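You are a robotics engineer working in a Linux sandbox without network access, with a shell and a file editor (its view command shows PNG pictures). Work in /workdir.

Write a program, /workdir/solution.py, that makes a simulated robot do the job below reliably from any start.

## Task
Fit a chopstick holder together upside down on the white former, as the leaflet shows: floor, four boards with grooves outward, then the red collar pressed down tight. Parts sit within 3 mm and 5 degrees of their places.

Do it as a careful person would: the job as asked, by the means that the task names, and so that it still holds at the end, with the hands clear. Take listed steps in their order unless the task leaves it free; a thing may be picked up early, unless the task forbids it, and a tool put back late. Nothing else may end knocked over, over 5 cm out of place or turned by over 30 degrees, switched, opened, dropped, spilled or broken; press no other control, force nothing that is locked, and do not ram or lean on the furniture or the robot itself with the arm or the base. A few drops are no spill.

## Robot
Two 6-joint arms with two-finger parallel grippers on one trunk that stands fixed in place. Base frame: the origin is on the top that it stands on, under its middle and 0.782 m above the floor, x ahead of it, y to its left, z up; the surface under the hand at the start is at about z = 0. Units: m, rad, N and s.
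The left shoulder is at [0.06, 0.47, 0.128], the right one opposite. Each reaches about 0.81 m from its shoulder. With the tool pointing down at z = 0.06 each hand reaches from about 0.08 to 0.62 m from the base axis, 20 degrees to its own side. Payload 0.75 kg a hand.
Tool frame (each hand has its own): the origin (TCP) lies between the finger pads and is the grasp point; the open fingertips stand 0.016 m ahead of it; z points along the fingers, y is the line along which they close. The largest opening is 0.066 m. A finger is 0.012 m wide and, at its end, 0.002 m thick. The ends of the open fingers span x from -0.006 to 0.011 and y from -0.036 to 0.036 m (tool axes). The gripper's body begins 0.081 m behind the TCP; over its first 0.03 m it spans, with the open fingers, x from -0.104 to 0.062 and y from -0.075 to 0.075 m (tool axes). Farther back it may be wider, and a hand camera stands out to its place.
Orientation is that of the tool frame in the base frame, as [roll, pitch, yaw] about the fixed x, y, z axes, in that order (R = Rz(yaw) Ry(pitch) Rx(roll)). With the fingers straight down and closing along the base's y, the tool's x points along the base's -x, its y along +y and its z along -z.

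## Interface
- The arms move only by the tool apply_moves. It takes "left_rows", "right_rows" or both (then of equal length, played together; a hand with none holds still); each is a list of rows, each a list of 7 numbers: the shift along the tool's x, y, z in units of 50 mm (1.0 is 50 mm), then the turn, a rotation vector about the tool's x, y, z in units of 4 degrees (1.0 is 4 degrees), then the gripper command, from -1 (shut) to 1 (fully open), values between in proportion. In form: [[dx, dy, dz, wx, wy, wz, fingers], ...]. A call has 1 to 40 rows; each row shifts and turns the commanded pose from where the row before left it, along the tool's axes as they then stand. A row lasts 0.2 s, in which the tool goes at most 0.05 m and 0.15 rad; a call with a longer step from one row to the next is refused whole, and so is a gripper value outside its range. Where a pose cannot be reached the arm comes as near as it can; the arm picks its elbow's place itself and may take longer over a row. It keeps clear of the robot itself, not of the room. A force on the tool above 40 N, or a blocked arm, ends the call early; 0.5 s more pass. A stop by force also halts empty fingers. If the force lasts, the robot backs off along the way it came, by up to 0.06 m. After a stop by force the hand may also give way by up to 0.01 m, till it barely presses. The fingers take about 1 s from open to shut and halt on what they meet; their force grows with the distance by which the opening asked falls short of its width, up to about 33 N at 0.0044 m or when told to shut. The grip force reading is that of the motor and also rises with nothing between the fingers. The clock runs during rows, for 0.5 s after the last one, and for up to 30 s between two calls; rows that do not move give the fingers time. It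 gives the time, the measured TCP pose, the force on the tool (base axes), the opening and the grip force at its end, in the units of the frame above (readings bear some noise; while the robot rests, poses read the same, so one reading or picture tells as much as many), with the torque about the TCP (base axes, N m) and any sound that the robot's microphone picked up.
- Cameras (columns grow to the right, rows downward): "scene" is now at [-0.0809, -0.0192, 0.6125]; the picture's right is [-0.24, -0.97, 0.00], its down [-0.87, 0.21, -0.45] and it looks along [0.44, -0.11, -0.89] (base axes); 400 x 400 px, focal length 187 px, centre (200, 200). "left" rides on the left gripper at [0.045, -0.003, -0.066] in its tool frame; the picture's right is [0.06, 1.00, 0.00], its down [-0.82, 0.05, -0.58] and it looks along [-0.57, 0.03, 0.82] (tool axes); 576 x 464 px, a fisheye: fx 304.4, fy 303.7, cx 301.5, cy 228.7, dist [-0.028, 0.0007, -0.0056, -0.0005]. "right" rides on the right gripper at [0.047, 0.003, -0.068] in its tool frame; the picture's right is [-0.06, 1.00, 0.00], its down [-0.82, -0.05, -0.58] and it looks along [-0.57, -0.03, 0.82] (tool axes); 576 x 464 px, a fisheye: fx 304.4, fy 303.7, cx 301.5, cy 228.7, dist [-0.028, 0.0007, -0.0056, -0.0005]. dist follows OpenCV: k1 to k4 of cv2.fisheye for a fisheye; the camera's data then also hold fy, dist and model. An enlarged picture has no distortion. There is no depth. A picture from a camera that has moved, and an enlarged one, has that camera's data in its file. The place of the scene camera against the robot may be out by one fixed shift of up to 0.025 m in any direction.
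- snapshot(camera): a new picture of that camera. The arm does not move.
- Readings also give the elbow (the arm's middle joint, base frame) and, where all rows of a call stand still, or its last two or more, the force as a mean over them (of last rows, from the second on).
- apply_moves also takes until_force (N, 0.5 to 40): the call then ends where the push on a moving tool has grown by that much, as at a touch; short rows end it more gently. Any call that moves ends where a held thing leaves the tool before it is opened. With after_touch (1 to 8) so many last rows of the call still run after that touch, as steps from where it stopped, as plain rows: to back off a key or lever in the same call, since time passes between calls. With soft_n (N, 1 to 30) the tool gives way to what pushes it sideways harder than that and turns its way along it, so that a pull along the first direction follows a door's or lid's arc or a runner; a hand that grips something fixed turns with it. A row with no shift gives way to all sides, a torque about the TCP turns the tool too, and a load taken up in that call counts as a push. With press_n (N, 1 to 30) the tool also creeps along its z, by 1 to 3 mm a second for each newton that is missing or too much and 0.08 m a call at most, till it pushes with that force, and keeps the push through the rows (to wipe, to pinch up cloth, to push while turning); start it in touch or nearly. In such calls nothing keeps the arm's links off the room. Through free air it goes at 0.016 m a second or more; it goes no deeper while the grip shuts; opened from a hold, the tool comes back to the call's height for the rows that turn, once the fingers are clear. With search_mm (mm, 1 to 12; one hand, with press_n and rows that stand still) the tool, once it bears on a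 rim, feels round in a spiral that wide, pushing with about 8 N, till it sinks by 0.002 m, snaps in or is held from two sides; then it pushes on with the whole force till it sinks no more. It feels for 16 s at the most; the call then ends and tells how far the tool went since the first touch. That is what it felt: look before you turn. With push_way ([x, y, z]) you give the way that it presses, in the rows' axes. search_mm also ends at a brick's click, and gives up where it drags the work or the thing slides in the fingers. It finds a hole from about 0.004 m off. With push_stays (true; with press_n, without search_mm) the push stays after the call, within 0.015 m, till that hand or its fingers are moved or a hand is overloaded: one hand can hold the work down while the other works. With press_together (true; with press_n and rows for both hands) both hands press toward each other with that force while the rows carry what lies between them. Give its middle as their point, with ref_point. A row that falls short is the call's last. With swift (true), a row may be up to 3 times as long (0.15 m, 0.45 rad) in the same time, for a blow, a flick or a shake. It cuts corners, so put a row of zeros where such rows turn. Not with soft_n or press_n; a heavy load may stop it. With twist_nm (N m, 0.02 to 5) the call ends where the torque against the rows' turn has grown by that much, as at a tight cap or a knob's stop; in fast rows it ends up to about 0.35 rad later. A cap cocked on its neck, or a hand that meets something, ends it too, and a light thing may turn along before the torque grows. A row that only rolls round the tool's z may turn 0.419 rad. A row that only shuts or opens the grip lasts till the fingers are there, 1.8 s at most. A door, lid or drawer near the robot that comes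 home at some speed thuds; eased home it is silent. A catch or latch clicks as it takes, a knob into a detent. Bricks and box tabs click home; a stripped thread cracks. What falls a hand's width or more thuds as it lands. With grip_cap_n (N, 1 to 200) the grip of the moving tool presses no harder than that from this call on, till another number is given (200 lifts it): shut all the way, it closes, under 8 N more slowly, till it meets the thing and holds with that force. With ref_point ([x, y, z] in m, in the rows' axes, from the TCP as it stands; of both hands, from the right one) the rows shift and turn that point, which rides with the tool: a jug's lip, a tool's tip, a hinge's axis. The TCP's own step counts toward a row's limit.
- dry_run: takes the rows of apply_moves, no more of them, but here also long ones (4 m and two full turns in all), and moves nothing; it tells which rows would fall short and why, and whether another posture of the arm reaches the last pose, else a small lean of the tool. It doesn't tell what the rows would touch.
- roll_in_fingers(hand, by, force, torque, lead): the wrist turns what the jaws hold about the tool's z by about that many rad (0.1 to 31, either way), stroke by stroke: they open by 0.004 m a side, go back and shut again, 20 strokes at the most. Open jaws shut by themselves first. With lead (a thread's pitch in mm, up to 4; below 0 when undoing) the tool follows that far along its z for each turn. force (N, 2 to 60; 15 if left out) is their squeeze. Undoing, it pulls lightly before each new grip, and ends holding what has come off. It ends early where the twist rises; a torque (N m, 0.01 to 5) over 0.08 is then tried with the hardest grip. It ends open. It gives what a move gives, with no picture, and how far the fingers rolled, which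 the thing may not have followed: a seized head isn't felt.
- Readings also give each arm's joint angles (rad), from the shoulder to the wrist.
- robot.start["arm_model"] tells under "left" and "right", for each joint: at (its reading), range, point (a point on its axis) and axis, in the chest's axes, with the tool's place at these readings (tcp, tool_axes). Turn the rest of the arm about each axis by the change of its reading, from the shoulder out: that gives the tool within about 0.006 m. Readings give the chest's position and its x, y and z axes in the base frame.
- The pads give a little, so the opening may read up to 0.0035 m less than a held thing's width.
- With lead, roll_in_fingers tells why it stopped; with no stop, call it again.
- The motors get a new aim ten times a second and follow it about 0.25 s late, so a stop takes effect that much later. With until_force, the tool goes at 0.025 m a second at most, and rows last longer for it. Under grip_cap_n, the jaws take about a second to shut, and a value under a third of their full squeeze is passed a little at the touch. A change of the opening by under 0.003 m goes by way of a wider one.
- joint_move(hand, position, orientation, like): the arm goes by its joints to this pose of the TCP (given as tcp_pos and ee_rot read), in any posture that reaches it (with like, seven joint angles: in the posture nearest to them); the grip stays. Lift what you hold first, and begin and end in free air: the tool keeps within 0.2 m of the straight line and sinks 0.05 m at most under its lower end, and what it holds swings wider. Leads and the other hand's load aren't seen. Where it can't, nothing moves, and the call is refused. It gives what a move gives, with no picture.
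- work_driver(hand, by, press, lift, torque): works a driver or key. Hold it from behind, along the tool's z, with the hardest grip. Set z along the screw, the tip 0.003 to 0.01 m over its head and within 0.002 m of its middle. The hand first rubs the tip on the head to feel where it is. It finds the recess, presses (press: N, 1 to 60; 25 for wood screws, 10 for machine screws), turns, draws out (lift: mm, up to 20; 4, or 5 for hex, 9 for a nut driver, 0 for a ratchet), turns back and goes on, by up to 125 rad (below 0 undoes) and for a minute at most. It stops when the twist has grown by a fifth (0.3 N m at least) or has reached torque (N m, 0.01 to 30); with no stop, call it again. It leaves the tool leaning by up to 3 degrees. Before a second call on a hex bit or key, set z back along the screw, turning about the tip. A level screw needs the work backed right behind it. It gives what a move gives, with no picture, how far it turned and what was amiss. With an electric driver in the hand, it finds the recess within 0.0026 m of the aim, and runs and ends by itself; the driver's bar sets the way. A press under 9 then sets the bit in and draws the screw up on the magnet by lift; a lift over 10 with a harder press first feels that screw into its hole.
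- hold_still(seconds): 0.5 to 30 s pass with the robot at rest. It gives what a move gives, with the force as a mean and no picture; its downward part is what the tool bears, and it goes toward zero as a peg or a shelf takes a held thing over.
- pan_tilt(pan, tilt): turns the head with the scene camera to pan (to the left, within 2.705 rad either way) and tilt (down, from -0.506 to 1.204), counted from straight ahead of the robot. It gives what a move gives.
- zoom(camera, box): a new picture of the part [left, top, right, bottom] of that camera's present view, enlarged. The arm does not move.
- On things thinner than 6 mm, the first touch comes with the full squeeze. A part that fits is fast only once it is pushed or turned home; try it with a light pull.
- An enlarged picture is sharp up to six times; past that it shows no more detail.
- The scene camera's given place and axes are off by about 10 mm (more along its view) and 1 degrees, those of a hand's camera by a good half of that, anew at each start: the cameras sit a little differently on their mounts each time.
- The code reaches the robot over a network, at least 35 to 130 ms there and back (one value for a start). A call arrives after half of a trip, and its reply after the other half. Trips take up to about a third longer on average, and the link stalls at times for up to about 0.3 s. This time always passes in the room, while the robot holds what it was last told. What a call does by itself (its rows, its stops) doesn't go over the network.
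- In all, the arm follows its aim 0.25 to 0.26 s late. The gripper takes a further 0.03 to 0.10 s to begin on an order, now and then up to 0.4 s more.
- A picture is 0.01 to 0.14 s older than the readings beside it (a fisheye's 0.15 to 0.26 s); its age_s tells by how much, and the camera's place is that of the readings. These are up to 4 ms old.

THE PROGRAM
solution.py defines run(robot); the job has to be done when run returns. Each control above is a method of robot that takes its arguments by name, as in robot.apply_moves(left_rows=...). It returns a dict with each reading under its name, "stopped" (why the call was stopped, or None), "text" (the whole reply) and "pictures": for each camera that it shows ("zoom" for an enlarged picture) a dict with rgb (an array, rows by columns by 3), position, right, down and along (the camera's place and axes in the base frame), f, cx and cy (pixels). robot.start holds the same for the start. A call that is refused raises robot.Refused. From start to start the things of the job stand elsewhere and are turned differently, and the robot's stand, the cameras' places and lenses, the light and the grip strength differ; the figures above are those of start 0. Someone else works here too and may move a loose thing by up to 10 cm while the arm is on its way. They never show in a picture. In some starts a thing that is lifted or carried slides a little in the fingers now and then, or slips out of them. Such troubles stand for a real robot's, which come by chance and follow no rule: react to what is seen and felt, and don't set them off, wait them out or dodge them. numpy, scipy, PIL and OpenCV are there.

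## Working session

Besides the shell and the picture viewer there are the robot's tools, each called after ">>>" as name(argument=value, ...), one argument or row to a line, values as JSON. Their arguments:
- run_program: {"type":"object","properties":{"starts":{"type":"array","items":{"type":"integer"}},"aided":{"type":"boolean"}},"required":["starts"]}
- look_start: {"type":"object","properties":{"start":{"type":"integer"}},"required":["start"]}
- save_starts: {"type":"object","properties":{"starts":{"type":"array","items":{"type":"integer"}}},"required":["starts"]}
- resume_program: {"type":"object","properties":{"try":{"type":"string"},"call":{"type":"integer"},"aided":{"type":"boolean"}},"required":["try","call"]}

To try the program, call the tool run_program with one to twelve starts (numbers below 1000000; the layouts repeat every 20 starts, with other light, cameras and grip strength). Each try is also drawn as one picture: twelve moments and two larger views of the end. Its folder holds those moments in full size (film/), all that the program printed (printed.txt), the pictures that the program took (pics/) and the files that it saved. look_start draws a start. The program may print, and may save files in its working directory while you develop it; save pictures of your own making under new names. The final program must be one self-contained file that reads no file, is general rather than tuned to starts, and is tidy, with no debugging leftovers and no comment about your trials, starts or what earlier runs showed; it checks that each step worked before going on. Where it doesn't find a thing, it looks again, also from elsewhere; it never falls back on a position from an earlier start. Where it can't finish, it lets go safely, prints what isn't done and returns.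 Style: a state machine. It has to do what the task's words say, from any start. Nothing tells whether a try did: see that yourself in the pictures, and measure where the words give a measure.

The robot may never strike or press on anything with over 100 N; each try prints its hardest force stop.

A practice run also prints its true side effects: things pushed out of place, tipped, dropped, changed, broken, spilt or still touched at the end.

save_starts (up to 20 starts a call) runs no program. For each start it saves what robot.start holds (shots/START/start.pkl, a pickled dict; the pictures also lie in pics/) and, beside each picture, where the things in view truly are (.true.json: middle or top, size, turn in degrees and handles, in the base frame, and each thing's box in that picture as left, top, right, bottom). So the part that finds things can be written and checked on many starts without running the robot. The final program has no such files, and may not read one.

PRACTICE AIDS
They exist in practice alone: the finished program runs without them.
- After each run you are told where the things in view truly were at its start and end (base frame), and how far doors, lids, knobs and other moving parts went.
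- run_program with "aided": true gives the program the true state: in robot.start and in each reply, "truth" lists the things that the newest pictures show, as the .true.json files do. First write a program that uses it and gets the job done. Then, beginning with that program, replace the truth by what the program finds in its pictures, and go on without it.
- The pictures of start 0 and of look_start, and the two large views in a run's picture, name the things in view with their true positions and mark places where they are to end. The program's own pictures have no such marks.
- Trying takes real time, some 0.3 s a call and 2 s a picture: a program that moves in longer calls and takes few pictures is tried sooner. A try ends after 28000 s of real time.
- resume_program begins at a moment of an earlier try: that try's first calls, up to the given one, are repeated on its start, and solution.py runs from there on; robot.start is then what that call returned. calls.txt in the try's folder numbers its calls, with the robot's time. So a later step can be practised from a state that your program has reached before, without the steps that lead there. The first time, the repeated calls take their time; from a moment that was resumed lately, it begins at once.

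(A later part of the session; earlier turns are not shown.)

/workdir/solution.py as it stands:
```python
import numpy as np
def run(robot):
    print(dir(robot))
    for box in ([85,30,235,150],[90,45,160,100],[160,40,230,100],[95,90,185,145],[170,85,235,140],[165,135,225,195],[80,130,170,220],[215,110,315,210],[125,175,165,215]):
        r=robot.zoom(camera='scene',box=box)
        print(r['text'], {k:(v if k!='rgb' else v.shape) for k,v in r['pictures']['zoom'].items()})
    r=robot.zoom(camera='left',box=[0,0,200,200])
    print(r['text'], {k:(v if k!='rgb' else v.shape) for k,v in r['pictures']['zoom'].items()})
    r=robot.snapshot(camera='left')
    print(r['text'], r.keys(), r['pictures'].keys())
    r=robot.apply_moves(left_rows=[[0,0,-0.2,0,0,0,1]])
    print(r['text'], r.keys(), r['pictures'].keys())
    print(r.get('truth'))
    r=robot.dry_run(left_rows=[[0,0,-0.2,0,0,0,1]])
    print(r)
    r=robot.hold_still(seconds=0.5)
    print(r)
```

>>> run_program(
  starts=[7],
  aided=true,
)

```text
start 7: the program ran to its end; ended at 3 s after 14 calls; force stops 0; side effects: none; picture: runs/003_start7/film.png
truly, at the start (base frame, m): narrow side board middle [0.239, 0.216, 0.068], turned -95.0 degrees; narrow side board middle [0.381, -0.238, 0.068], turned -79.0 degrees; wide side board middle [0.399, 0.201, 0.068], turned -95.0 degrees; wide side board middle [0.319, 0.209, 0.068], turned -95.0 degrees; floor piece middle [0.256, 0.119, 0.028], turned -95.0 degrees; clamping collar middle [0.234, -0.321, 0.018], turned -141.0 degrees; grinder switch middle [0.448, -0.496, 0.068], slid to -0.0 (shut 0.0, open 0.012); angle grinder middle [0.414, -0.487, 0.034], turned -4.0 degrees; speed dial middle [0.339, -0.518, 0.025], turned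 to 90.0 degrees (shut 0.0, open 180.0); sanding pad middle [0.535, -0.432, 0.049], turned to -0.0 degrees (shut 0.0, open 360.0); mounted sanding disc middle [0.535, -0.422, 0.05], turned -4.0 degrees; rough wooden holder middle [0.525, -0.281, 0.059], turned -82.0 degrees; parts board middle [0.305, -0.289, 0.014], turned -79.0 degrees; worn sanding disc middle [0.557, -0.612, -0.021], turned -90.0 degrees; rough wooden holder middle [0.285, 0.37, 0.032], turned -160.0 degrees; rough wooden holder middle [0.37, 0.39, 0.032], turned -162.0 degrees
truly, at the end (base frame, m): narrow side board middle [0.239, 0.216, 0.068], turned -95.0 degrees; narrow side board middle [0.381, -0.238, 0.068], turned -79.0 degrees; wide side board middle [0.399, 0.201, 0.068], turned -95.0 degrees; wide side board middle [0.319, 0.209, 0.068], turned -95.0 degrees; floor piece middle [0.256, 0.119, 0.028], turned -95.0 degrees; clamping collar middle [0.234, -0.321, 0.018], turned -141.0 degrees; grinder switch middle [0.448, -0.496, 0.068], slid to -0.0 (shut 0.0, open 0.012); angle grinder middle [0.414, -0.487, 0.034], turned -4.0 degrees; speed dial middle [0.339, -0.518, 0.025], turned to 90.0 degrees (shut 0.0, open 180.0); sanding pad middle [0.535, -0.432, 0.049], turned to -0.0 degrees (shut 0.0, open 360.0); mounted sanding disc middle [0.535, -0.422, 0.05], turned -4.0 degrees; rough wooden holder middle [0.525, -0.281, 0.059], turned -82.0 degrees; parts board middle [0.305, -0.289, 0.014], turned -79.0 degrees; worn sanding disc middle [0.557, -0.612, -0.021], turned -90.0 degrees; rough wooden holder middle [0.285, 0.37, 0.032], turned -160.0 degrees; rough wooden holder middle [0.37, 0.39, 0.032], turned -162.0 degrees
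truly, parts that move: grinder switch slides from 0 (shut) to 12 (open) mm: -0 at the start, -0 to -0 on the way, -0 at the end; speed dial turns from 0 (shut) to 180 (open) degrees: 90 at the start, 90 to 90 on the way, 90 at the end; sanding pad turns from 0 (shut) to 360 (open) degrees: -0 at the start, -0 to -0 on the way, -0 at the end
 board', 'centre': [0.239, 0.216, 0.068], 'size': [0.059, 0.006, 0.118], 'yaw': -95.0, 'tilt': 0, 'foot_top_z': [0.009, 0.127]}, {'name': 'narrow side board', 'centre': [0.381, -0.238, 0.068], 'size': [0.059, 0.006, 0.118], 'yaw': -79.0, 'tilt': 0, 'foot_top_z': [0.009, 0.127]}, {'name': 'wide side board', 'centre': [0.399, 0.201, 0.068], 'size': [0.07, 0.006, 0.118], 'yaw': -95.0, 'tilt': 0, 'foot_top_z': [0.009, 0.127]}, {'name': 'wide side board', 'centre': [0.319, 0.209, 0.068], 'size': [0.07, 0.006, 0.118], 'yaw': -95.0, 'tilt': 0, 'foot_top_z': [0.009, 0.127]}, {'name': 'floor piece', 'centre': [0.256, 0.119, 0.028], 'size': [0.048, 0.048, 0.005], 'yaw': -95.0, 'tilt': 0, 'foot_top_z': [0.025, 0.03]}, {'name': 'clamping collar', 'centre': [0.234, -0.321, 0.018], 'size': [0.149, 0.089, 0.018], 'yaw': -141.0, 'tilt': 0, 'foot_top_z': [0.009, 0.027]}, {'name': 'grinder switch', 'centre': [0.448, -0.496, 0.068], 'handles': [[0.448, -0.496, 0.073]], 'moves': 'slides', 'axis': [1.0, -0.08, 0.06], 'now': -0.0, 'shut_open': [0.0, 0.012]}, {'name': 'angle grinder', 'centre': [0.414, -0.487, 0.034], 'size': [0.291, 0.072, 0.077], 'yaw': -4.0, 'tilt': 97, 'foot_top_z': [-0.015, 0.083]}, {'name': 'speed dial', 'centre': [0.339, -0.518, 0.025], 'handles': [[0.339, -0.519, 0.025]], 'moves': 'turns', 'axis': [0.07, 0.99, 0.13], 'pivot': [0.339, -0.514, 0.026], 'now': 90.0, 'shut_open': [0.0, 180.0]}, {'name': 'sanding pad', 'centre': [0.535,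 -0.432, 0.049], 'moves': 'turns', 'axis': [0.07, 0.99, 0.13], 'pivot': [0.535, -0.423, 0.05], 'now': -0.0, 'shut_open': [0.0, 360.0]}, {'name': 'mounted sanding disc', 'centre': [0.535, -0.422, 0.05], 'size': [0.1, 0.1, 0.001], 'yaw': -4.0, 'tilt': 83, 'foot_top_z': [-0.002, 0.103]}, {'name': 'rough wooden holder', 'centre': [0.525, -0.281, 0.059], 'size': [0.07, 0.07, 0.118], 'yaw': -82.0, 'tilt': 0, 'foot_top_z': [0.0, 0.118]}, {'name': 'parts board', 'centre': [0.305, -0.289, 0.014], 'size': [0.21, 0.24, 0.027], 'yaw': -79.0, 'tilt': 0, 'foot_top_z': [0.0, 0.027]}, {'name': 'worn sanding disc', 'centre': [0.557, -0.612, -0.021], 'size': [0.1, 0.1, 0.001], 'yaw': -90.0, 'tilt': 0, 'foot_top_z': [-0.022, -0.021]}, {'name': 'rough wooden holder', 'centre': [0.285, 0.37, 0.032], 'size': [0.07, 0.07, 0.118], 'yaw': -160.0, 'tilt': 87, 'foot_top_z': [-0.006, 0.07]}, {'name': 'rough wooden holder', 'centre': [0.37, 0.39, 0.032], 'size': [0.07, 0.07, 0.118], 'yaw': -162.0, 'tilt': 87, 'foot_top_z': [-0.006, 0.07]}], 'pictures': {}}
```

```bash
cd /workdir/runs/003_start7; ls . pics film; cut -c1-700 printed.txt | head -120; cat calls.txt
```

```text
.:
calls.txt
film
film.png
pics
printed.txt
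solution.py

film:
00_0s.png
01_0s.png
02_0s.png
03_0s.png
04_0s.png
05_0s.png
06_3s.png
07_3s.png
08_3s.png
09_3s.png
10_3s.png
11_3s.png

pics:
000_left.json
000_left.png
000_right.json
000_right.png
000_scene.json
000_scene.png
001_zoom.json
001_zoom.png
002_zoom.json
002_zoom.png
003_zoom.json
003_zoom.png
004_zoom.json
004_zoom.png
005_zoom.json
005_zoom.png
006_zoom.json
006_zoom.png
007_zoom.json
007_zoom.png
008_zoom.json
008_zoom.png
009_zoom.json
009_zoom.png
010_zoom.json
010_zoom.png
011_left.json
011_left.png
['Refused', '__class__', '__delattr__', '__dict__', '__dir__', '__doc__', '__eq__', '__firstlineno__', '__format__', '__ge__', '__getattr__', '__getattribute__', '__getstate__', '__gt__', '__hash__', '__init__', '__init_subclass__', '__le__', '__lt__', '__module__', '__ne__', '__new__', '__reduce__', '__reduce_ex__', '__repr__', '__setattr__', '__sizeof__', '__static_attributes__', '__str__', '__subclasshook__', '__weakref__', '_answer', '_n', 'start']
2.67 times; it has an f, cx and cy of its own {'position': array([-0.0789, -0.0108,  0.6128]), 'right': array([-0.1319, -0.9913,  0.    ]), 'down': array([-0.8812,  0.1173, -0.4581]), 'along': array([ 0.4541, -0.0604, -0.8889]), 'f': 544.3, 'cx': 306.7, 'cy': 493.3, 'age_s': 0.024, 'rgb': (400, 400, 3)}
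5.71 times; it has an f, cx and cy of its own {'position': array([-0.0789, -0.0108,  0.6128]), 'right': array([-0.1319, -0.9913,  0.    ]), 'down': array([-0.8812,  0.1173, -0.4581]), 'along': array([ 0.4541, -0.0604, -0.8889]), 'f': 1166.3, 'cx': 628.6, 'cy': 928.6, 'age_s': 0.041, 'rgb': (400, 400, 3)}
5.71 times; it has an f, cx and cy of its own {'position': array([-0.0789, -0.0107,  0.6128]), 'right': array([-0.1319, -0.9913,  0.    ]), 'down': array([-0.8812,  0.1173, -0.4581]), 'along': array([ 0.4541, -0.0604, -0.8889]), 'f': 1166.3, 'cx': 228.6, 'cy': 942.9, 'age_s': 0.034, 'rgb': (400, 400, 3)}
4.44 times; it has an f, cx and cy of its own {'position': array([-0.0789, -0.0107,  0.6128]), 'right': array([-0.1319, -0.9913,  0.    ]), 'down': array([-0.8812,  0.1173, -0.4581]), 'along': array([ 0.4541, -0.0604, -0.8889]), 'f': 907.1, 'cx': 466.7, 'cy': 566.7, 'age_s': 0.028, 'rgb': (400, 400, 3)}
6.15 times; it has an f, cx and cy of its own {'position': array([-0.0789, -0.0108,  0.6128]), 'right': array([-0.1319, -0.9913,  0.    ]), 'down': array([-0.8812,  0.1173, -0.4581]), 'along': array([ 0.4541, -0.0604, -0.8889]), 'f': 1256.0, 'cx': 184.6, 'cy': 738.5, 'age_s': 0.021, 'rgb': (400, 400, 3)}
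6.67 times; it has an f, cx and cy of its own {'position': array([-0.0789, -0.0108,  0.6128]), 'right': array([-0.1319, -0.9913,  0.    ]), 'down': array([-0.8812,  0.1173, -0.4581]), 'along': array([ 0.4541, -0.0604, -0.8889]), 'f': 1360.7, 'cx': 233.3, 'cy': 433.3, 'age_s': 0.048, 'rgb': (400, 400, 3)}
4.44 times; it has an f, cx and cy of its own {'position': array([-0.0789, -0.0108,  0.6128]), 'right': array([-0.1319, -0.9913,  0.    ]), 'down': array([-0.8812,  0.1173, -0.4581]), 'along': array([ 0.4541, -0.0604, -0.8889]), 'f': 907.1, 'cx': 533.3, 'cy': 311.1, 'age_s': 0.041, 'rgb': (400, 400, 3)}
4.00 times; it has an f, cx and cy of its own {'position': array([-0.0789, -0.0108,  0.6128]), 'right': array([-0.1319, -0.9913,  0.    ]), 'down': array([-0.8812,  0.1173, -0.4581]), 'along': array([ 0.4541, -0.0604, -0.8889]), 'f': 816.4, 'cx': -60.0, 'cy': 360.0, 'age_s': 0.035, 'rgb': (400, 400, 3)}
10.00 times; it has an f, cx and cy of its own {'position': array([-0.0789, -0.0108,  0.6128]), 'right': array([-0.1319, -0.9913,  0.    ]), 'down': array([-0.8812,  0.1173, -0.4581]), 'along': array([ 0.4541, -0.0604, -0.8889]), 'f': 2041.0, 'cx': 750.0, 'cy': 250.0, 'age_s': 0.028, 'rgb': (400, 400, 3)}
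0.93 times; it has an f, cx and cy of its own {'position': array([0.2384, 0.3032, 0.4292]), 'right': array([-0.0582,  0.9983,  0.007 ]), 'down': array([0.8224, 0.044 , 0.5672]), 'along': array([ 0.5659,  0.0388, -0.8235]), 'f': 281.6, 'cx': 603.6, 'cy': 603.6, 'age_s': 0.155, 'rgb': (576, 576, 3)}
taken dict_keys(['stopped', 'text', 'taken', 'truth', 'pictures']) dict_keys(['left'])
t: 1.4
left_tcp_pos: [0.2837, 0.3076, 0.3691]
left_ee_rot: [3.133, -0.013, 3.14]
left_ft_force: [-2.1, 0.3, -3.7]
left_wrist_torque: [-0.03, -0.1, 0.0]
left_opening: 0.066
left_grasp_force: 0.1
left_joint angles: [0.627, -0.159, 0.0, 1.262, 0.002, 2.053, 0.625]
left_elbow: [0.069, 0.463, 0.4341]
right_tcp_pos: [0.3956, -0.4692, 0.2036]
right_ee_rot: [3.139, -0.014, 3.14]
right_ft_force: [0.7, -0.6, 0.5]
right_wrist_torque: [0.04, 0.07, -0.01]
right_opening: 0.066
right_grasp_force: 0.1
right_joint angles: [0.002, -0.066, 0.0, 1.73, 0.002, 1.492, 0.002]
right_elbow: [0.1, -0.4701, 0.431]
left joints allow a turn about the tool's z of: [3.665, -2.443]
chest position: [-0.0001, -0.0001, 0.128]
chest axes: [[1.0, 0.0, 0.0], [0.0, 1.0, 0.0], [0.0, 0.0, 1.0]]
head pan, tilt: [-0.133, 1.094] dict_keys(['stopped', 'text', 't', 'left_tcp_pos', 'left_ee_rot', 'left_ft_force', 'left_wrist_torque', 'left_opening', 'left_grasp_force', 'left_joint angles', 'left_elbow', 'right_tcp_pos', 'right_ee_rot', 'right_ft_force', 'right_wrist_torque', 'right_opening', 'right_grasp_force', 'right_joint angles', 'right_elbow', "left joints allow a turn about the tool's z of", 'chest position', 'chest axes', 'head pan, tilt', 'truth', 'pictures']) dict_keys([])
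[{'name': 'narrow side board', 'centre': [0.239, 0.216, 0.068], 'size': [0.059, 0.006, 0.118], 'yaw': -95.0, 'tilt': 0, 'foot_top_z': [0.009, 0.127]}, {'name': 'narrow side board', 'centre': [0.381, -0.238, 0.068], 'size': [0.059, 0.006, 0.118], 'yaw': -79.0, 'tilt': 0, 'foot_top_z': [0.009, 0.127]}, {'name': 'wide side board', 'centre': [0.399, 0.201, 0.068], 'size': [0.07, 0.006, 0.118], 'yaw': -95.0, 'tilt': 0, 'foot_top_z': [0.009, 0.127]}, {'name': 'wide side board', 'centre': [0.319, 0.209, 0.068], 'size': [0.07, 0.006, 0.118], 'yaw': -95.0, 'tilt': 0, 'foot_top_z': [0.009, 0.127]}, {'name': 'floor piece', 'centre': [0.256, 0.119, 0.028], 'size': [0.048, 0.048, 0.005], 'yaw': -95.0, 't
{'stopped': None, 'text': 'every row is in reach', 'every row is in reach': '', 'truth': [{'name': 'narrow side board', 'centre': [0.239, 0.216, 0.068], 'size': [0.059, 0.006, 0.118], 'yaw': -95.0, 'tilt': 0, 'foot_top_z': [0.009, 0.127]}, {'name': 'narrow side board', 'centre': [0.381, -0.238, 0.068], 'size': [0.059, 0.006, 0.118], 'yaw': -79.0, 'tilt': 0, 'foot_top_z': [0.009, 0.127]}, {'name': 'wide side board', 'centre': [0.399, 0.201, 0.068], 'size': [0.07, 0.006, 0.118], 'yaw': -95.0, 'tilt': 0, 'foot_top_z': [0.009, 0.127]}, {'name': 'wide side board', 'centre': [0.319, 0.209, 0.068], 'size': [0.07, 0.006, 0.118], 'yaw': -95.0, 'tilt': 0, 'foot_top_z': [0.009, 0.127]}, {'name': 'floor
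{'stopped': None, 'text': 't: 2.5\nleft_tcp_pos: [0.284, 0.3074, 0.3695]\nleft_ee_rot: [3.135, -0.013, 3.14]\nleft_ft_force: [-1.9, 0.7, -4.2]\nleft_mean force: [-2.31, 1.65, -4.26]\nleft_wrist_torque: [-0.04, -0.12, -0.03]\nleft_opening: 0.066\nleft_grasp_force: 0.1\nleft_joint angles: [0.627, -0.157, 0.0, 1.258, 0.002, 2.054, 0.625]\nleft_elbow: [0.07, 0.4629, 0.434]\nright_tcp_pos: [0.3956, -0.4692, 0.2036]\nright_ee_rot: [3.139, -0.014, 3.14]\nright_ft_force: [1.1, -0.1, 1.2]\nright_mean force: [0.56, -0.12, 0.55]\nright_wrist_torque: [0.03, 0.06, 0.01]\nright_opening: 0.066\nright_grasp_force: 0.0\nright_joint angles: [0.002, -0.066, 0.0, 1.73, 0.002, 1.491, 0.002]\nright_elbow: [0.1, -
1 0.1 s zoom
2 0.1 s zoom
3 0.2 s zoom
4 0.2 s zoom
5 0.3 s zoom
6 0.3 s zoom
7 0.4 s zoom
8 0.5 s zoom
9 0.5 s zoom
10 0.6 s zoom
11 0.7 s snapshot
12 1.4 s apply_moves
13 1.5 s dry_run
14 2.5 s hold_still
```

View /workdir/runs/003_start7/film.png

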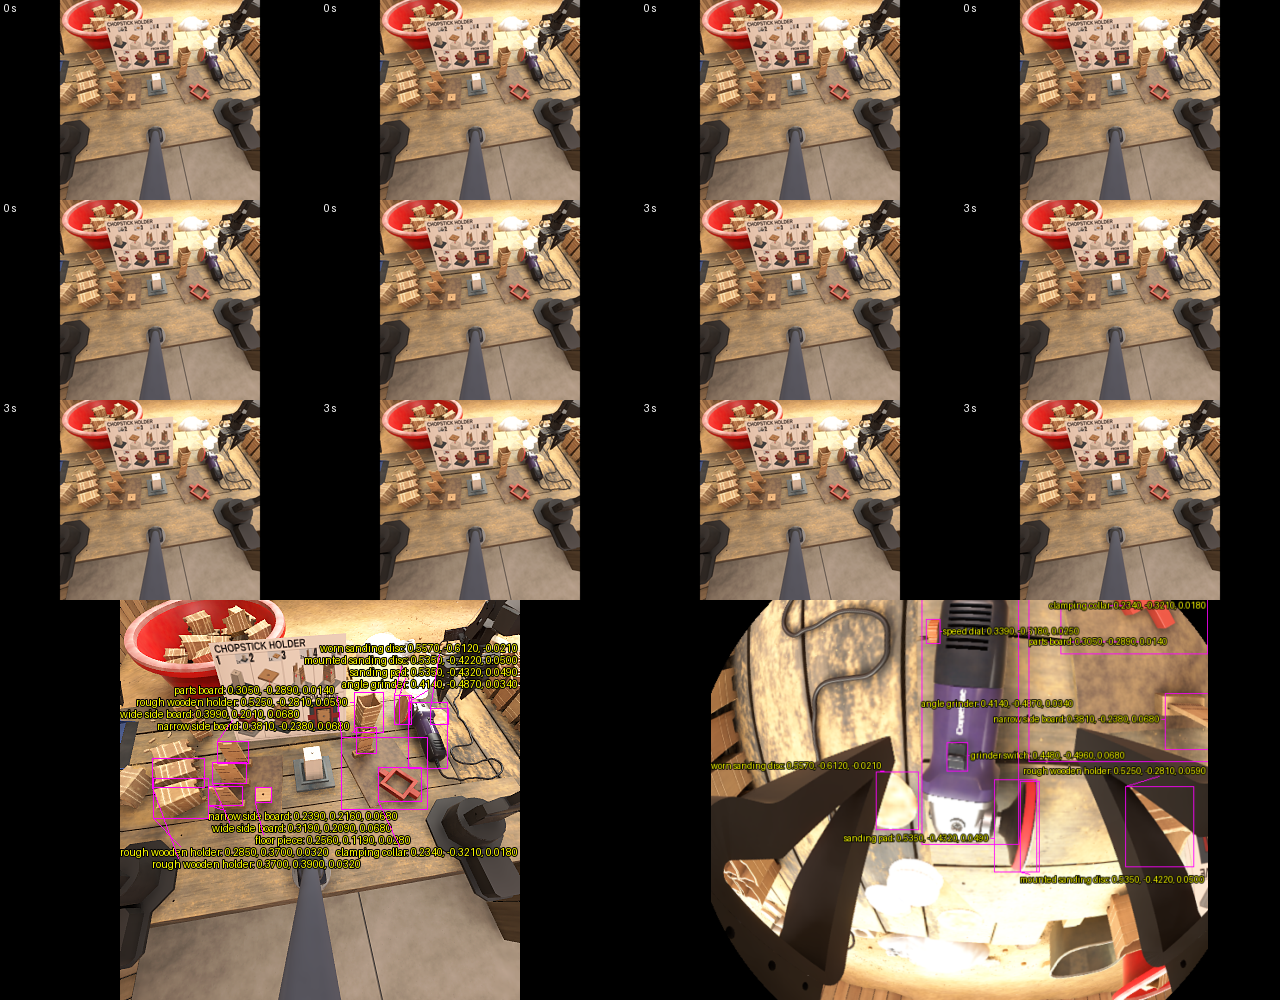

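```bash
mkdir -p /workdir/tools; cd /workdir; cat > tools/mont.py <<'E'
import sys
from PIL import Image, ImageDraw
import os
out=sys.argv[1]; cols=int(sys.argv[2]); size=int(sys.argv[3]); fs=sys.argv[4:]
ims=[Image.open(f).convert('RGB') for f in fs]
ims=[i.resize((size,int(size*i.height/i.width)),Image.LANCZOS) for i in ims]
h=max(i.height for i in ims)
rows=(len(ims)+cols-1)//cols
W=Image.new('RGB',(cols*size,rows*h))
for k,(i,f) in enumerate(zip(ims,fs)):
    d=ImageDraw.Draw(i); d.rectangle([0,0,130,11],fill=0); d.text((1,0),os.path.basename(f)[:22],fill=(255,255,0))
    W.paste(i,((k%cols)*size,(k//cols)*h))
W.save(out)
E
cd runs/003_start7/pics; python3 /workdir/tools/mont.py /tmp/m.png 3 600 00[1-9]_zoom.png
```

```text
(no output)
```

View /tmp/m.png

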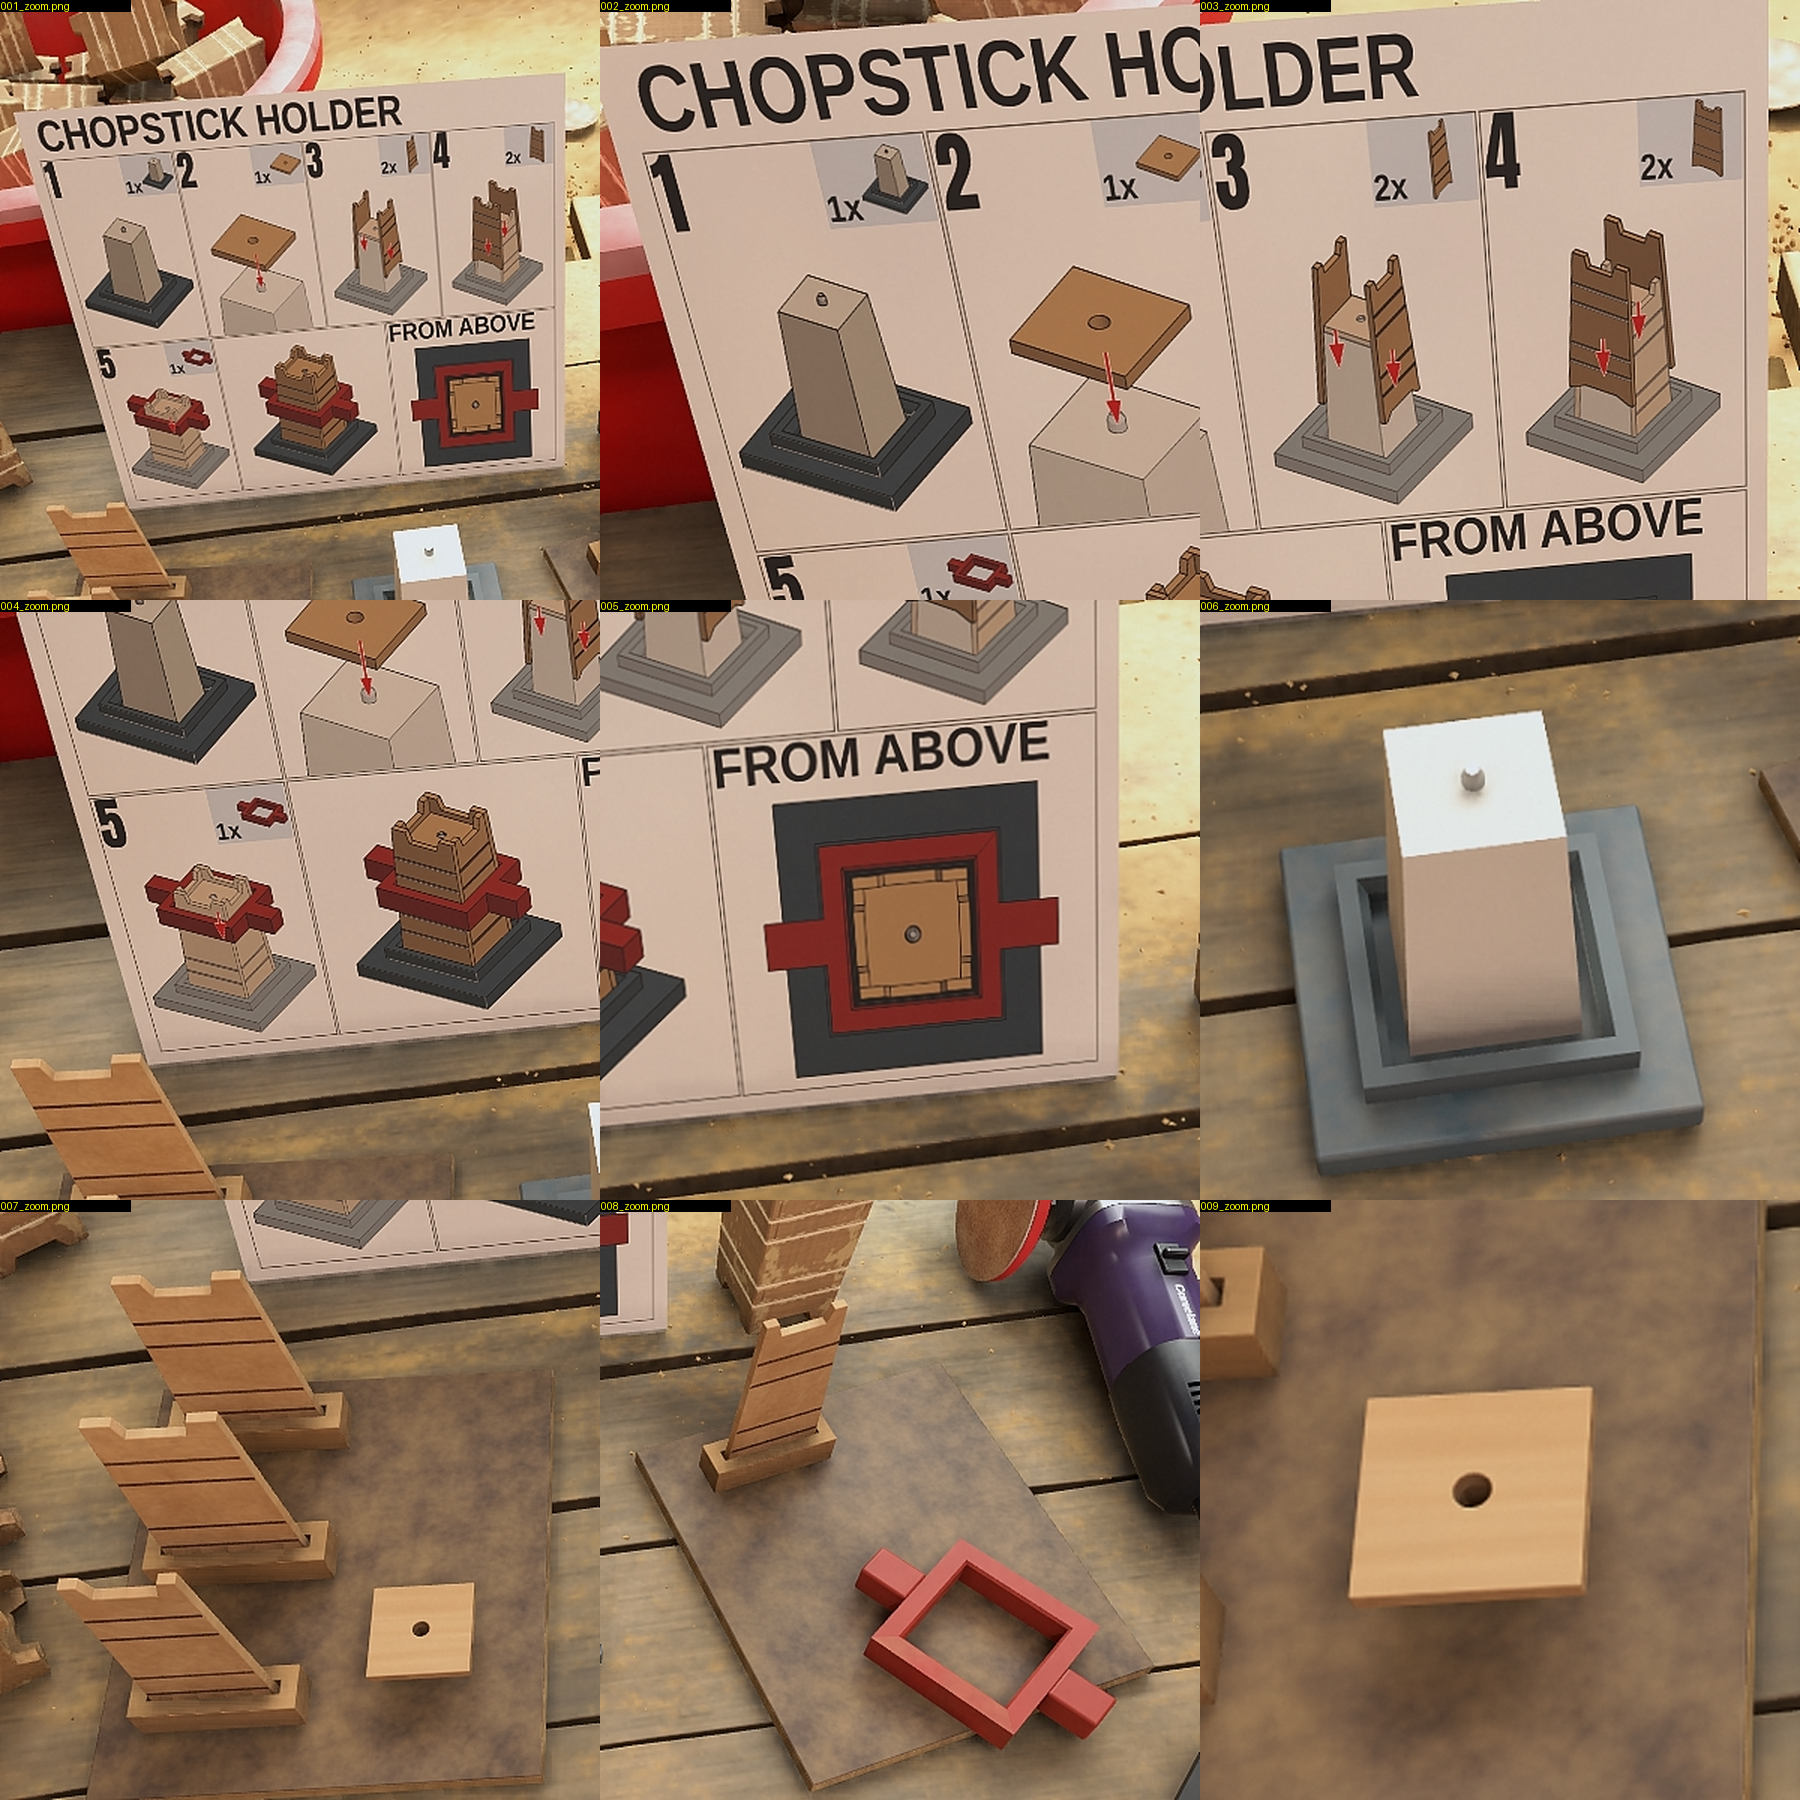

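```bash
mkdir -p /workdir/dev; cd /workdir; cat > dev/base0.py <<'E'
import numpy as np, pickle, json
from scipy.spatial.transform import Rotation as Rot
def Rz(a): return Rot.from_euler('z',a,degrees=True).as_matrix()
def Rx(a): return Rot.from_euler('x',a,degrees=True).as_matrix()
def Ry(a): return Rot.from_euler('y',a,degrees=True).as_matrix()
DOWN=np.diag([-1.,1,-1])
class B:
    def __init__(s,robot):
        s.r=robot; s.last=robot.start; s.grip={'left':1,'right':1}; s.log=[]
        s.cmd={h:s.pose(h) for h in ('left','right')}
    def pose(s,h):
        return np.array(s.last[h+'_tcp_pos']),Rot.from_euler('xyz',s.last[h+'_ee_rot']).as_matrix()
    def rows(s,h,p,R,step=0.03,rstep=0.12,frm=None):
        p0,R0=frm or s.cmd[h]
        p=np.array(p,float)
        w=Rot.from_matrix(R0.T@R).as_rotvec()
        n=int(max(1,np.ceil(np.linalg.norm(p-p0)/step),np.ceil(np.linalg.norm(w)/rstep)))
        out=[]
        for i in range(n):
            Ri=R0@Rot.from_rotvec(w*i/n).as_matrix()
            out.append([*map(float,Ri.T@(p-p0)/n/0.05),*map(float,np.degrees(w/n)/4),s.grip[h]])
        return out
    def go(s,h,p,R,step=0.03,still=0,meas=False,quiet=False,**kw):
        rows=s.rows(h,p,R,step,frm=s.pose(h) if meas else None)+[[0]*6+[s.grip[h]]]*still
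        for i in range(0,len(rows),40):
            s.last=s.r.apply_moves(**{h+'_rows':rows[i:i+40]},**kw)
        s.cmd[h]=(np.array(p,float),R)
        if not quiet: s.show(h)
        return s.last
    def show(s,h):
        p,R=s.pose(h); pc,Rc=s.cmd[h]
        print('t',s.last['t'],h,'cmd',np.round(pc*1e3,1),'err',np.round((p-pc)*1e3,1),np.round(np.degrees(Rot.from_matrix(R@Rc.T).as_rotvec()),2),'F',s.last[h+'_ft_force'],'op',s.last[h+'_opening'],s.last[h+'_grasp_force'],s.last['stopped'] or '')
    def fingers(s,h,w,n=1,**kw):
        s.grip[h]=float(np.clip(w/0.033-1,-1,1))
        s.last=s.r.apply_moves(**{h+'_rows':[[0]*6+[s.grip[h]]]*n},**kw); s.show(h)
    def pic(s,cam,box=None,tag=''):
        r=s.r.zoom(camera=cam,box=[float(b) for b in box]) if box is not None else s.r.snapshot(camera=cam)
        p=dict(r['pictures']['zoom' if box is not None else cam]); p['cam']=cam; p['tag']=tag; p['truth']=r.get('truth')
        p['state']={k:v for k,v in s.last.items() if k not in('pictures','truth','text')}
        s.log.append(p); return p
    def scene_at(s,P,size=67,tag=''):
        c=s.r.start['pictures']['scene']; d=np.array(P)-c['position']
        u=c['cx']+c['f']*d@c['right']/(d@c['along']); v=c['cy']+c['f']*d@c['down']/(d@c['along'])
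        return s.pic('scene',[u-size/2,v-size/2,u+size/2,v+size/2],tag)
    def save(s): pickle.dump(s.log,open('log.pkl','wb'))
E
cat dev/base0.py > solution.py; cat >> solution.py <<'E'
def run(robot):
    b=B(robot); h='right'
    b.go(h,[0.3,-0.15,0.24],DOWN)
    print('zero rows')
    for i in range(3): b.go(h,*b.cmd[h])
    for ax in range(3):
        print('small steps',ax)
        for sg in (1,1,1,1,1,1,-1,-1,-1,-1,-1,-1):
            b.go(h,b.cmd[h][0]+np.eye(3)[ax]*0.0005*sg,DOWN)
    print('poses')
    for yaw in (0,90,180,90,0,-90):
        R=Rz(yaw)@DOWN
        for z in (0.22,0.16):
            b.go(h,np.array([0.325,-0.15,z])+Rz(yaw)@[-0.035,0,0],R,still=2)
            print(b.last['right_joint angles'])
            b.pic(h,[150,0,450,300],f'y{yaw}z{z}')
            b.scene_at(b.cmd[h][0]-[0,0,0.03],80,f'y{yaw}z{z}')
        b.go(h,b.cmd[h][0]+[0,0,0.06],R)
    b.save()
E
```

```text
(no output)
```

>>> run_program(
  starts=[0],
  aided=true,
)

```text
start 0: the program ran to its end; ended at 67 s after 82 calls; force stops 0; side effects: none; picture: runs/004_start0/film.png
truly, at the start (base frame, m): narrow side board middle [0.251, 0.103, 0.068], turned -87.0 degrees; narrow side board middle [0.369, -0.331, 0.068], turned -94.0 degrees; wide side board middle [0.411, 0.112, 0.068], turned -87.0 degrees; wide side board middle [0.331, 0.108, 0.068], turned -87.0 degrees; floor piece middle [0.282, 0.01, 0.028], turned -87.0 degrees; clamping collar middle [0.262, -0.324, 0.018], turned 4.0 degrees; gluing former middle [0.325, -0.15, 0.06], turned -90.0 degrees; parts board middle [0.329, 0.062, 0.014], turned -87.0 degrees; rough wooden holder middle [0.285, 0.27, 0.032], turned -160.0 degrees; rough wooden holder middle [0.37,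 0.29, 0.032], turned -162.0 degrees; rough wooden holder middle [0.455, 0.315, 0.032], turned -157.0 degrees; holder leaflet middle [0.614, -0.074, 0.133], turned -87.0 degrees; rough wooden holder middle [0.58, 0.25, 0.059], turned -62.0 degrees; parts board middle [0.283, -0.361, 0.014], turned -94.0 degrees; rough wooden holder middle [0.35, 0.44, 0.032], turned -110.0 degrees; rough wooden holder middle [0.525, -0.381, 0.059], turned -82.0 degrees
truly, at the end (base frame, m): narrow side board middle [0.251, 0.103, 0.068], turned -87.0 degrees; narrow side board middle [0.369, -0.331, 0.068], turned -94.0 degrees; wide side board middle [0.411, 0.112, 0.068], turned -87.0 degrees; wide side board middle [0.331, 0.108, 0.068], turned -87.0 degrees; floor piece middle [0.282, 0.01, 0.028], turned -87.0 degrees; clamping collar middle [0.262, -0.324, 0.018], turned 4.0 degrees; gluing former middle [0.325, -0.15, 0.06], turned -90.0 degrees; parts board middle [0.329, 0.062, 0.014], turned -87.0 degrees; rough wooden holder middle [0.285, 0.27, 0.032], turned -160.0 degrees; rough wooden holder middle [0.37, 0.29, 0.032], turned -162.0 degrees; rough wooden holder middle [0.455, 0.315, 0.032], turned -157.0 degrees; holder leaflet middle [0.614, -0.074, 0.133], turned -87.0 degrees; parts board middle [0.283, -0.361, 0.014], turned -94.0 degrees; rough wooden holder middle [0.58, 0.25, 0.059], turned -62.0 degrees; rough wooden holder middle [0.35, 0.44, 0.032], turned -110.0 degrees; rough wooden holder middle [0.525, -0.381, 0.059], turned -82.0 degrees
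 F [3.3, 4.6, 1.0] op 0.0661 0.0 
[0.944, 0.129, 0.0, 1.447, 0.002, 1.578, 0.944]
t 34.0 right cmd [ 290. -150.  160.] err [ 0.8 -0.2  4.8] [ 0.49 -0.23  0.03] F [1.6, -0.3, 1.5] op 0.0661 0.0 
[0.944, 0.129, 0.0, 1.621, 0.002, 1.384, 0.944]
t 35.1 right cmd [ 290. -150.  220.] err [-0.2 -1.3 -9. ] [-0.84  0.69 -0.03] F [0.9, 0.5, -1.9] op 0.0661 0.0 
t 38.9 right cmd [ 325. -185.  220.] err [ 0.   1.9 -4.2] [-0.4   0.49 -0.19] F [1.9, 2.1, -0.8] op 0.0661 0.0 
[0.824, 0.112, 0.0, 1.471, 0.002, 1.569, -0.744]
t 40.4 right cmd [ 325. -185.  160.] err [0.1 0.8 4.5] [ 0.52 -0.32 -0.07] F [1.5, 0.5, 2.8] op 0.0661 0.1 
[0.822, 0.113, 0.0, 1.642, 0.002, 1.375, -0.747]
t 41.5 right cmd [ 325. -185.  220.] err [-0.3  0.1 -9.2] [-0.69  0.84 -0.07] F [0.4, 1.5, -2.7] op 0.0661 0.0 
t 45.3 right cmd [ 360. -150.  220.] err [-1.5 -0.4  0.5] [0.09 0.11 0.11] F [-2.2, -2.3, -1.7] op 0.0661 0.0 
[0.819, 0.272, 0.0, 1.236, 0.002, 1.634, -2.325]
t 46.8 right cmd [ 360. -150.  160.] err [0.1 1.3 5.3] [ 0.61 -0.4   0.12] F [1.1, 1.0, 1.9] op 0.0661 0.1 
[0.819, 0.276, 0.0, 1.412, 0.002, 1.442, -2.325]
t 47.9 right cmd [ 360. -150.  220.] err [-1.1 -0.1 -3.6] [-0.21  0.29  0.12] F [-2.6, -2.2, -2.0] op 0.0661 0.1 
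t 51.7 right cmd [ 325. -185.  220.] err [ 1.5  0.4 -3.8] [-0.23  0.32 -0.13] F [4.4, 3.6, 2.0] op 0.0661 0.1 
[0.819, 0.108, 0.0, 1.475, 0.0, 1.566, -0.75]
t 53.2 right cmd [ 325. -185.  160.] err [ 0.5 -0.8  5.4] [ 0.52 -0.38 -0.13] F [0.9, 0.0, 1.6] op 0.0661 0.0 
[0.819, 0.108, 0.0, 1.646, 0.0, 1.375, -0.75]
t 54.4 right cmd [ 325. -185.  220.] err [ 0.4 -0.7 -7.4] [-0.51  0.61 -0.13] F [0.2, 0.1, -1.9] op 0.0661 0.1 
t 58.2 right cmd [ 290. -150.  220.] err [-0.5 -3.1 -0.5] [-0.09  0.   -0.09] F [-2.0, -2.7, -2.2] op 0.0661 0.0 
[0.944, 0.108, 0.0, 1.464, 0.0, 1.571, 0.946]
t 59.7 right cmd [ 290. -150.  160.] err [1.7 0.1 5.2] [ 0.78 -0.57 -0.2 ] F [0.3, 0.1, 1.8] op 0.0661 0.1 
[0.944, 0.126, 0.0, 1.625, 0.0, 1.375, 0.948]
t 60.9 right cmd [ 290. -150.  220.] err [ 0.4 -1.2 -9. ] [-0.72  0.4  -0.2 ] F [0.8, 0.0, -2.3] op 0.0661 0.0 
t 64.6 right cmd [ 325. -115.  220.] err [-2.5 -0.4  1.3] [ 0.29 -0.2   0.58] F [-2.9, -4.4, -3.1] op 0.0661 0.0 
[0.934, 0.281, 0.0, 1.218, 0.0, 1.635, 2.492]
t 66.2 right cmd [ 325. -115.  160.] err [-1.3  1.1  6. ] [ 0.57 -0.38  0.3 ] F [0.1, 1.1, 2.7] op 0.0661 0.1 
[0.932, 0.288, 0.0, 1.393, 0.002, 1.447, 2.498]
t 67.3 right cmd [ 325. -115.  220.] err [-1.5  0.1 -2.4] [-0.    0.09  0.3 ] F [-3.0, -4.2, -2.2] op 0.0661 0.0
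```

```bash
cd /workdir/runs/004_start0; head -48 printed.txt | cut -c1-110; ls; cd pics; python3 /workdir/tools/mont.py /tmp/m.png 4 480 00[1-9]_zoom.png 01[0-2]_zoom.png
```

```text
t 1.0 right cmd [ 300. -150.  240.] err [ 2.4  1.8 -3.5] [-0.49  0.4   0.03] F [3.9, 4.0, 2.4] op 0.0661 0.0 
zero rows
t 1.8 right cmd [ 300. -150.  240.] err [ 2.1  1.6 -4. ] [-0.49  0.4   0.03] F [4.1, 4.1, 2.3] op 0.0661 0.1 
t 2.5 right cmd [ 300. -150.  240.] err [ 2.1  1.5 -4. ] [-0.49  0.4   0.03] F [2.6, 4.7, 3.2] op 0.0661 0.0 
t 3.3 right cmd [ 300. -150.  240.] err [ 2.   1.5 -4. ] [-0.49  0.4   0.03] F [4.1, 4.4, 1.9] op 0.0661 0.0 
small steps 0
t 4.1 right cmd [ 300.5 -150.   240. ] err [ 1.4  1.4 -3.9] [-0.49  0.4   0.03] F [3.2, 4.0, 2.8] op 0.0661 0.
t 4.8 right cmd [ 301. -150.  240.] err [ 0.8  1.2 -3.8] [-0.49  0.4   0.03] F [3.2, 3.1, 1.2] op 0.0661 0.1 
t 5.6 right cmd [ 301.5 -150.   240. ] err [ 0.3  1.2 -3.7] [-0.49  0.4   0.03] F [2.3, 2.9, 0.6] op 0.0661 0.
t 6.4 right cmd [ 302. -150.  240.] err [-0.2  1.1 -3.7] [-0.49  0.4   0.03] F [1.6, 2.7, 0.0] op 0.0661 0.0 
t 7.2 right cmd [ 302.5 -150.   240. ] err [-0.7  1.1 -3.5] [-0.49  0.4   0.03] F [-0.5, 0.3, -0.7] op 0.0661 
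t 8.0 right cmd [ 303. -150.  240.] err [-1.2  1.2 -3.4] [-0.38  0.4   0.02] F [0.1, 0.0, -0.5] op 0.0661 0.0 
t 8.7 right cmd [ 302.5 -150.   240. ] err [-0.5  1.4 -3.2] [-0.38  0.4   0.02] F [-0.4, 0.2, -0.6] op 0.0661 
t 9.5 right cmd [ 302. -150.  240.] err [ 0.   1.4 -3.1] [-0.38  0.4   0.02] F [2.0, 3.6, 1.5] op 0.0661 0.2 
t 10.3 right cmd [ 301.5 -150.   240. ] err [ 0.5  1.3 -3.1] [-0.38  0.4   0.02] F [1.6, 3.0, 1.0] op 0.0661 0
t 11.1 right cmd [ 301. -150.  240.] err [ 0.9  1.3 -3.1] [-0.38  0.4   0.02] F [2.0, 2.8, 1.3] op 0.0661 0.1 
t 11.8 right cmd [ 300.5 -150.   240. ] err [ 1.4  1.2 -3. ] [-0.38  0.4   0.02] F [3.2, 3.3, 1.2] op 0.0661 0
t 12.6 right cmd [ 300. -150.  240.] err [ 1.9  1.2 -3. ] [-0.38  0.4   0.02] F [2.3, 2.3, 1.2] op 0.0661 0.1 
small steps 1
t 13.4 right cmd [ 300.  -149.5  240. ] err [ 1.8  0.6 -3. ] [-0.38  0.4   0.02] F [1.9, 2.9, 1.2] op 0.0661 0
t 14.2 right cmd [ 300. -149.  240.] err [ 1.6  0.3 -3. ] [-0.38  0.4   0.02] F [2.9, 2.8, 1.5] op 0.0661 0.0 
t 15.0 right cmd [ 300.  -148.5  240. ] err [ 1.5 -0.2 -2.9] [-0.38  0.4   0.02] F [2.4, 2.8, 1.0] op 0.0661 0
t 15.7 right cmd [ 300. -148.  240.] err [ 1.5 -0.7 -2.9] [-0.32  0.29 -0.03] F [2.4, 1.8, 0.6] op 0.0661 0.0 
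t 16.5 right cmd [ 300.  -147.5  240. ] err [ 0.7 -0.9 -2.9] [-0.32  0.29 -0.03] F [0.8, 1.5, 0.3] op 0.0661 0
t 17.3 right cmd [ 300. -147.  240.] err [ 0.7 -1.4 -2.8] [-0.32  0.29 -0.03] F [0.0, 0.3, -0.6] op 0.0661 0.1
t 18.1 right cmd [ 300.  -147.5  240. ] err [ 0.7 -0.8 -2.7] [-0.32  0.29 -0.03] F [0.4, -0.1, -1.0] op 0.0661
t 18.8 right cmd [ 300. -148.  240.] err [ 0.7 -0.3 -2.6] [-0.32  0.29 -0.03] F [0.2, -0.1, -0.2] op 0.0661 0.
t 19.6 right cmd [ 300.  -148.5  240. ] err [ 0.7  0.2 -2.5] [-0.32  0.29 -0.03] F [0.5, 0.6, -0.4] op 0.0661 
t 20.4 right cmd [ 300. -149.  240.] err [ 0.6  0.7 -2.4] [-0.32  0.29 -0.03] F [0.7, -0.1, -0.7] op 0.0661 0.
t 21.2 right cmd [ 300.  -149.5  240. ] err [ 0.6  1.2 -2.4] [-0.32  0.29 -0.03] F [0.5, 1.3, -0.1] op 0.0661 
t 21.9 right cmd [ 300. -150.  240.] err [ 0.6  1.7 -2.3] [-0.32  0.29 -0.03] F [2.3, 1.4, 0.1] op 0.0661 0.1 
small steps 2
t 22.7 right cmd [ 300.  -150.   240.5] err [ 0.6  1.6 -2.7] [-0.32  0.29 -0.03] F [1.6, 1.7, 0.2] op 0.0661 0
t 23.5 right cmd [ 300. -150.  241.] err [ 0.6  1.6 -3.2] [-0.21  0.29 -0.03] F [0.8, 2.7, 0.1] op 0.0661 0.0 
t 24.3 right cmd [ 300.  -150.   241.5] err [ 0.5  1.6 -3.6] [-0.21  0.29 -0.03] F [1.5, 2.9, 1.4] op 0.0661 0
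t 25.1 right cmd [ 300. -150.  242.] err [ 0.5  1.5 -4.1] [-0.21  0.29 -0.03] F [0.9, 2.5, 0.9] op 0.0661 0.0 
t 25.8 right cmd [ 300.  -150.   242.5] err [ 0.5  1.4 -4.5] [-0.21  0.29 -0.03] F [1.1, 1.8, 0.0] op 0.0661 0
t 26.6 right cmd [ 300. -150.  243.] err [-0.1  0.7 -4.8] [-0.38  0.4  -0.02] F [0.0, 0.4, -2.5] op 0.0661 0.1
t 27.4 right cmd [ 300.  -150.   242.5] err [-0.1  0.7 -4.1] [-0.38  0.4  -0.02] F [0.3, 0.1, -1.5] op 0.0661 
t 28.1 right cmd [ 300. -150.  242.] err [-0.1  0.7 -3.4] [-0.38  0.4  -0.02] F [-0.3, 0.7, -1.6] op 0.0661 0.
t 28.9 right cmd [ 300.  -150.   241.5] err [-0.1  0.7 -2.8] [-0.38  0.4  -0.02] F [1.2, 1.1, -0.1] op 0.0661 
t 29.7 right cmd [ 300. -150.  241.] err [-0.2  0.7 -2.2] [-0.32  0.4   0.02] F [1.6, 2.4, 1.2] op 0.0661 0.1 
t 30.5 right cmd [ 300.  -150.   240.5] err [-0.2  0.7 -1.7] [-0.32  0.4   0.02] F [0.8, 1.6, 0.4] op 0.0661 0
t 31.3 right cmd [ 300. -150.  240.] err [ 0.2  1.2 -1.2] [-0.21  0.29  0.03] F [2.6, 2.7, 1.6] op 0.0661 0.0 
poses
t 32.4 right cmd [ 290. -150.  220.] err [ 1.5  0.5 -3.8] [-0.49  0.52 -0.03] F [3.3, 4.6, 1.0] op 0.0661 0.0 
[0.944, 0.129, 0.0, 1.447, 0.002, 1.578, 0.944]
t 34.0 right cmd [ 290. -150.  160.] err [ 0.8 -0.2  4.8] [ 0.49 -0.23  0.03] F [1.6, -0.3, 1.5] op 0.0661 0.0
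calls.txt
film
film.png
log.pkl
pics
printed.txt
solution.pyTraceback (most recent call last):
  File "/workdir/tools/mont.py", line 5, in <module>
    ims=[Image.open(f).convert('RGB') for f in fs]
         ~~~~~~~~~~^^^
    fp = builtins.open(filename, "rb")
FileNotFoundError: [Errno 2] No such file or directory: '00[1-9]_zoom.png'
```

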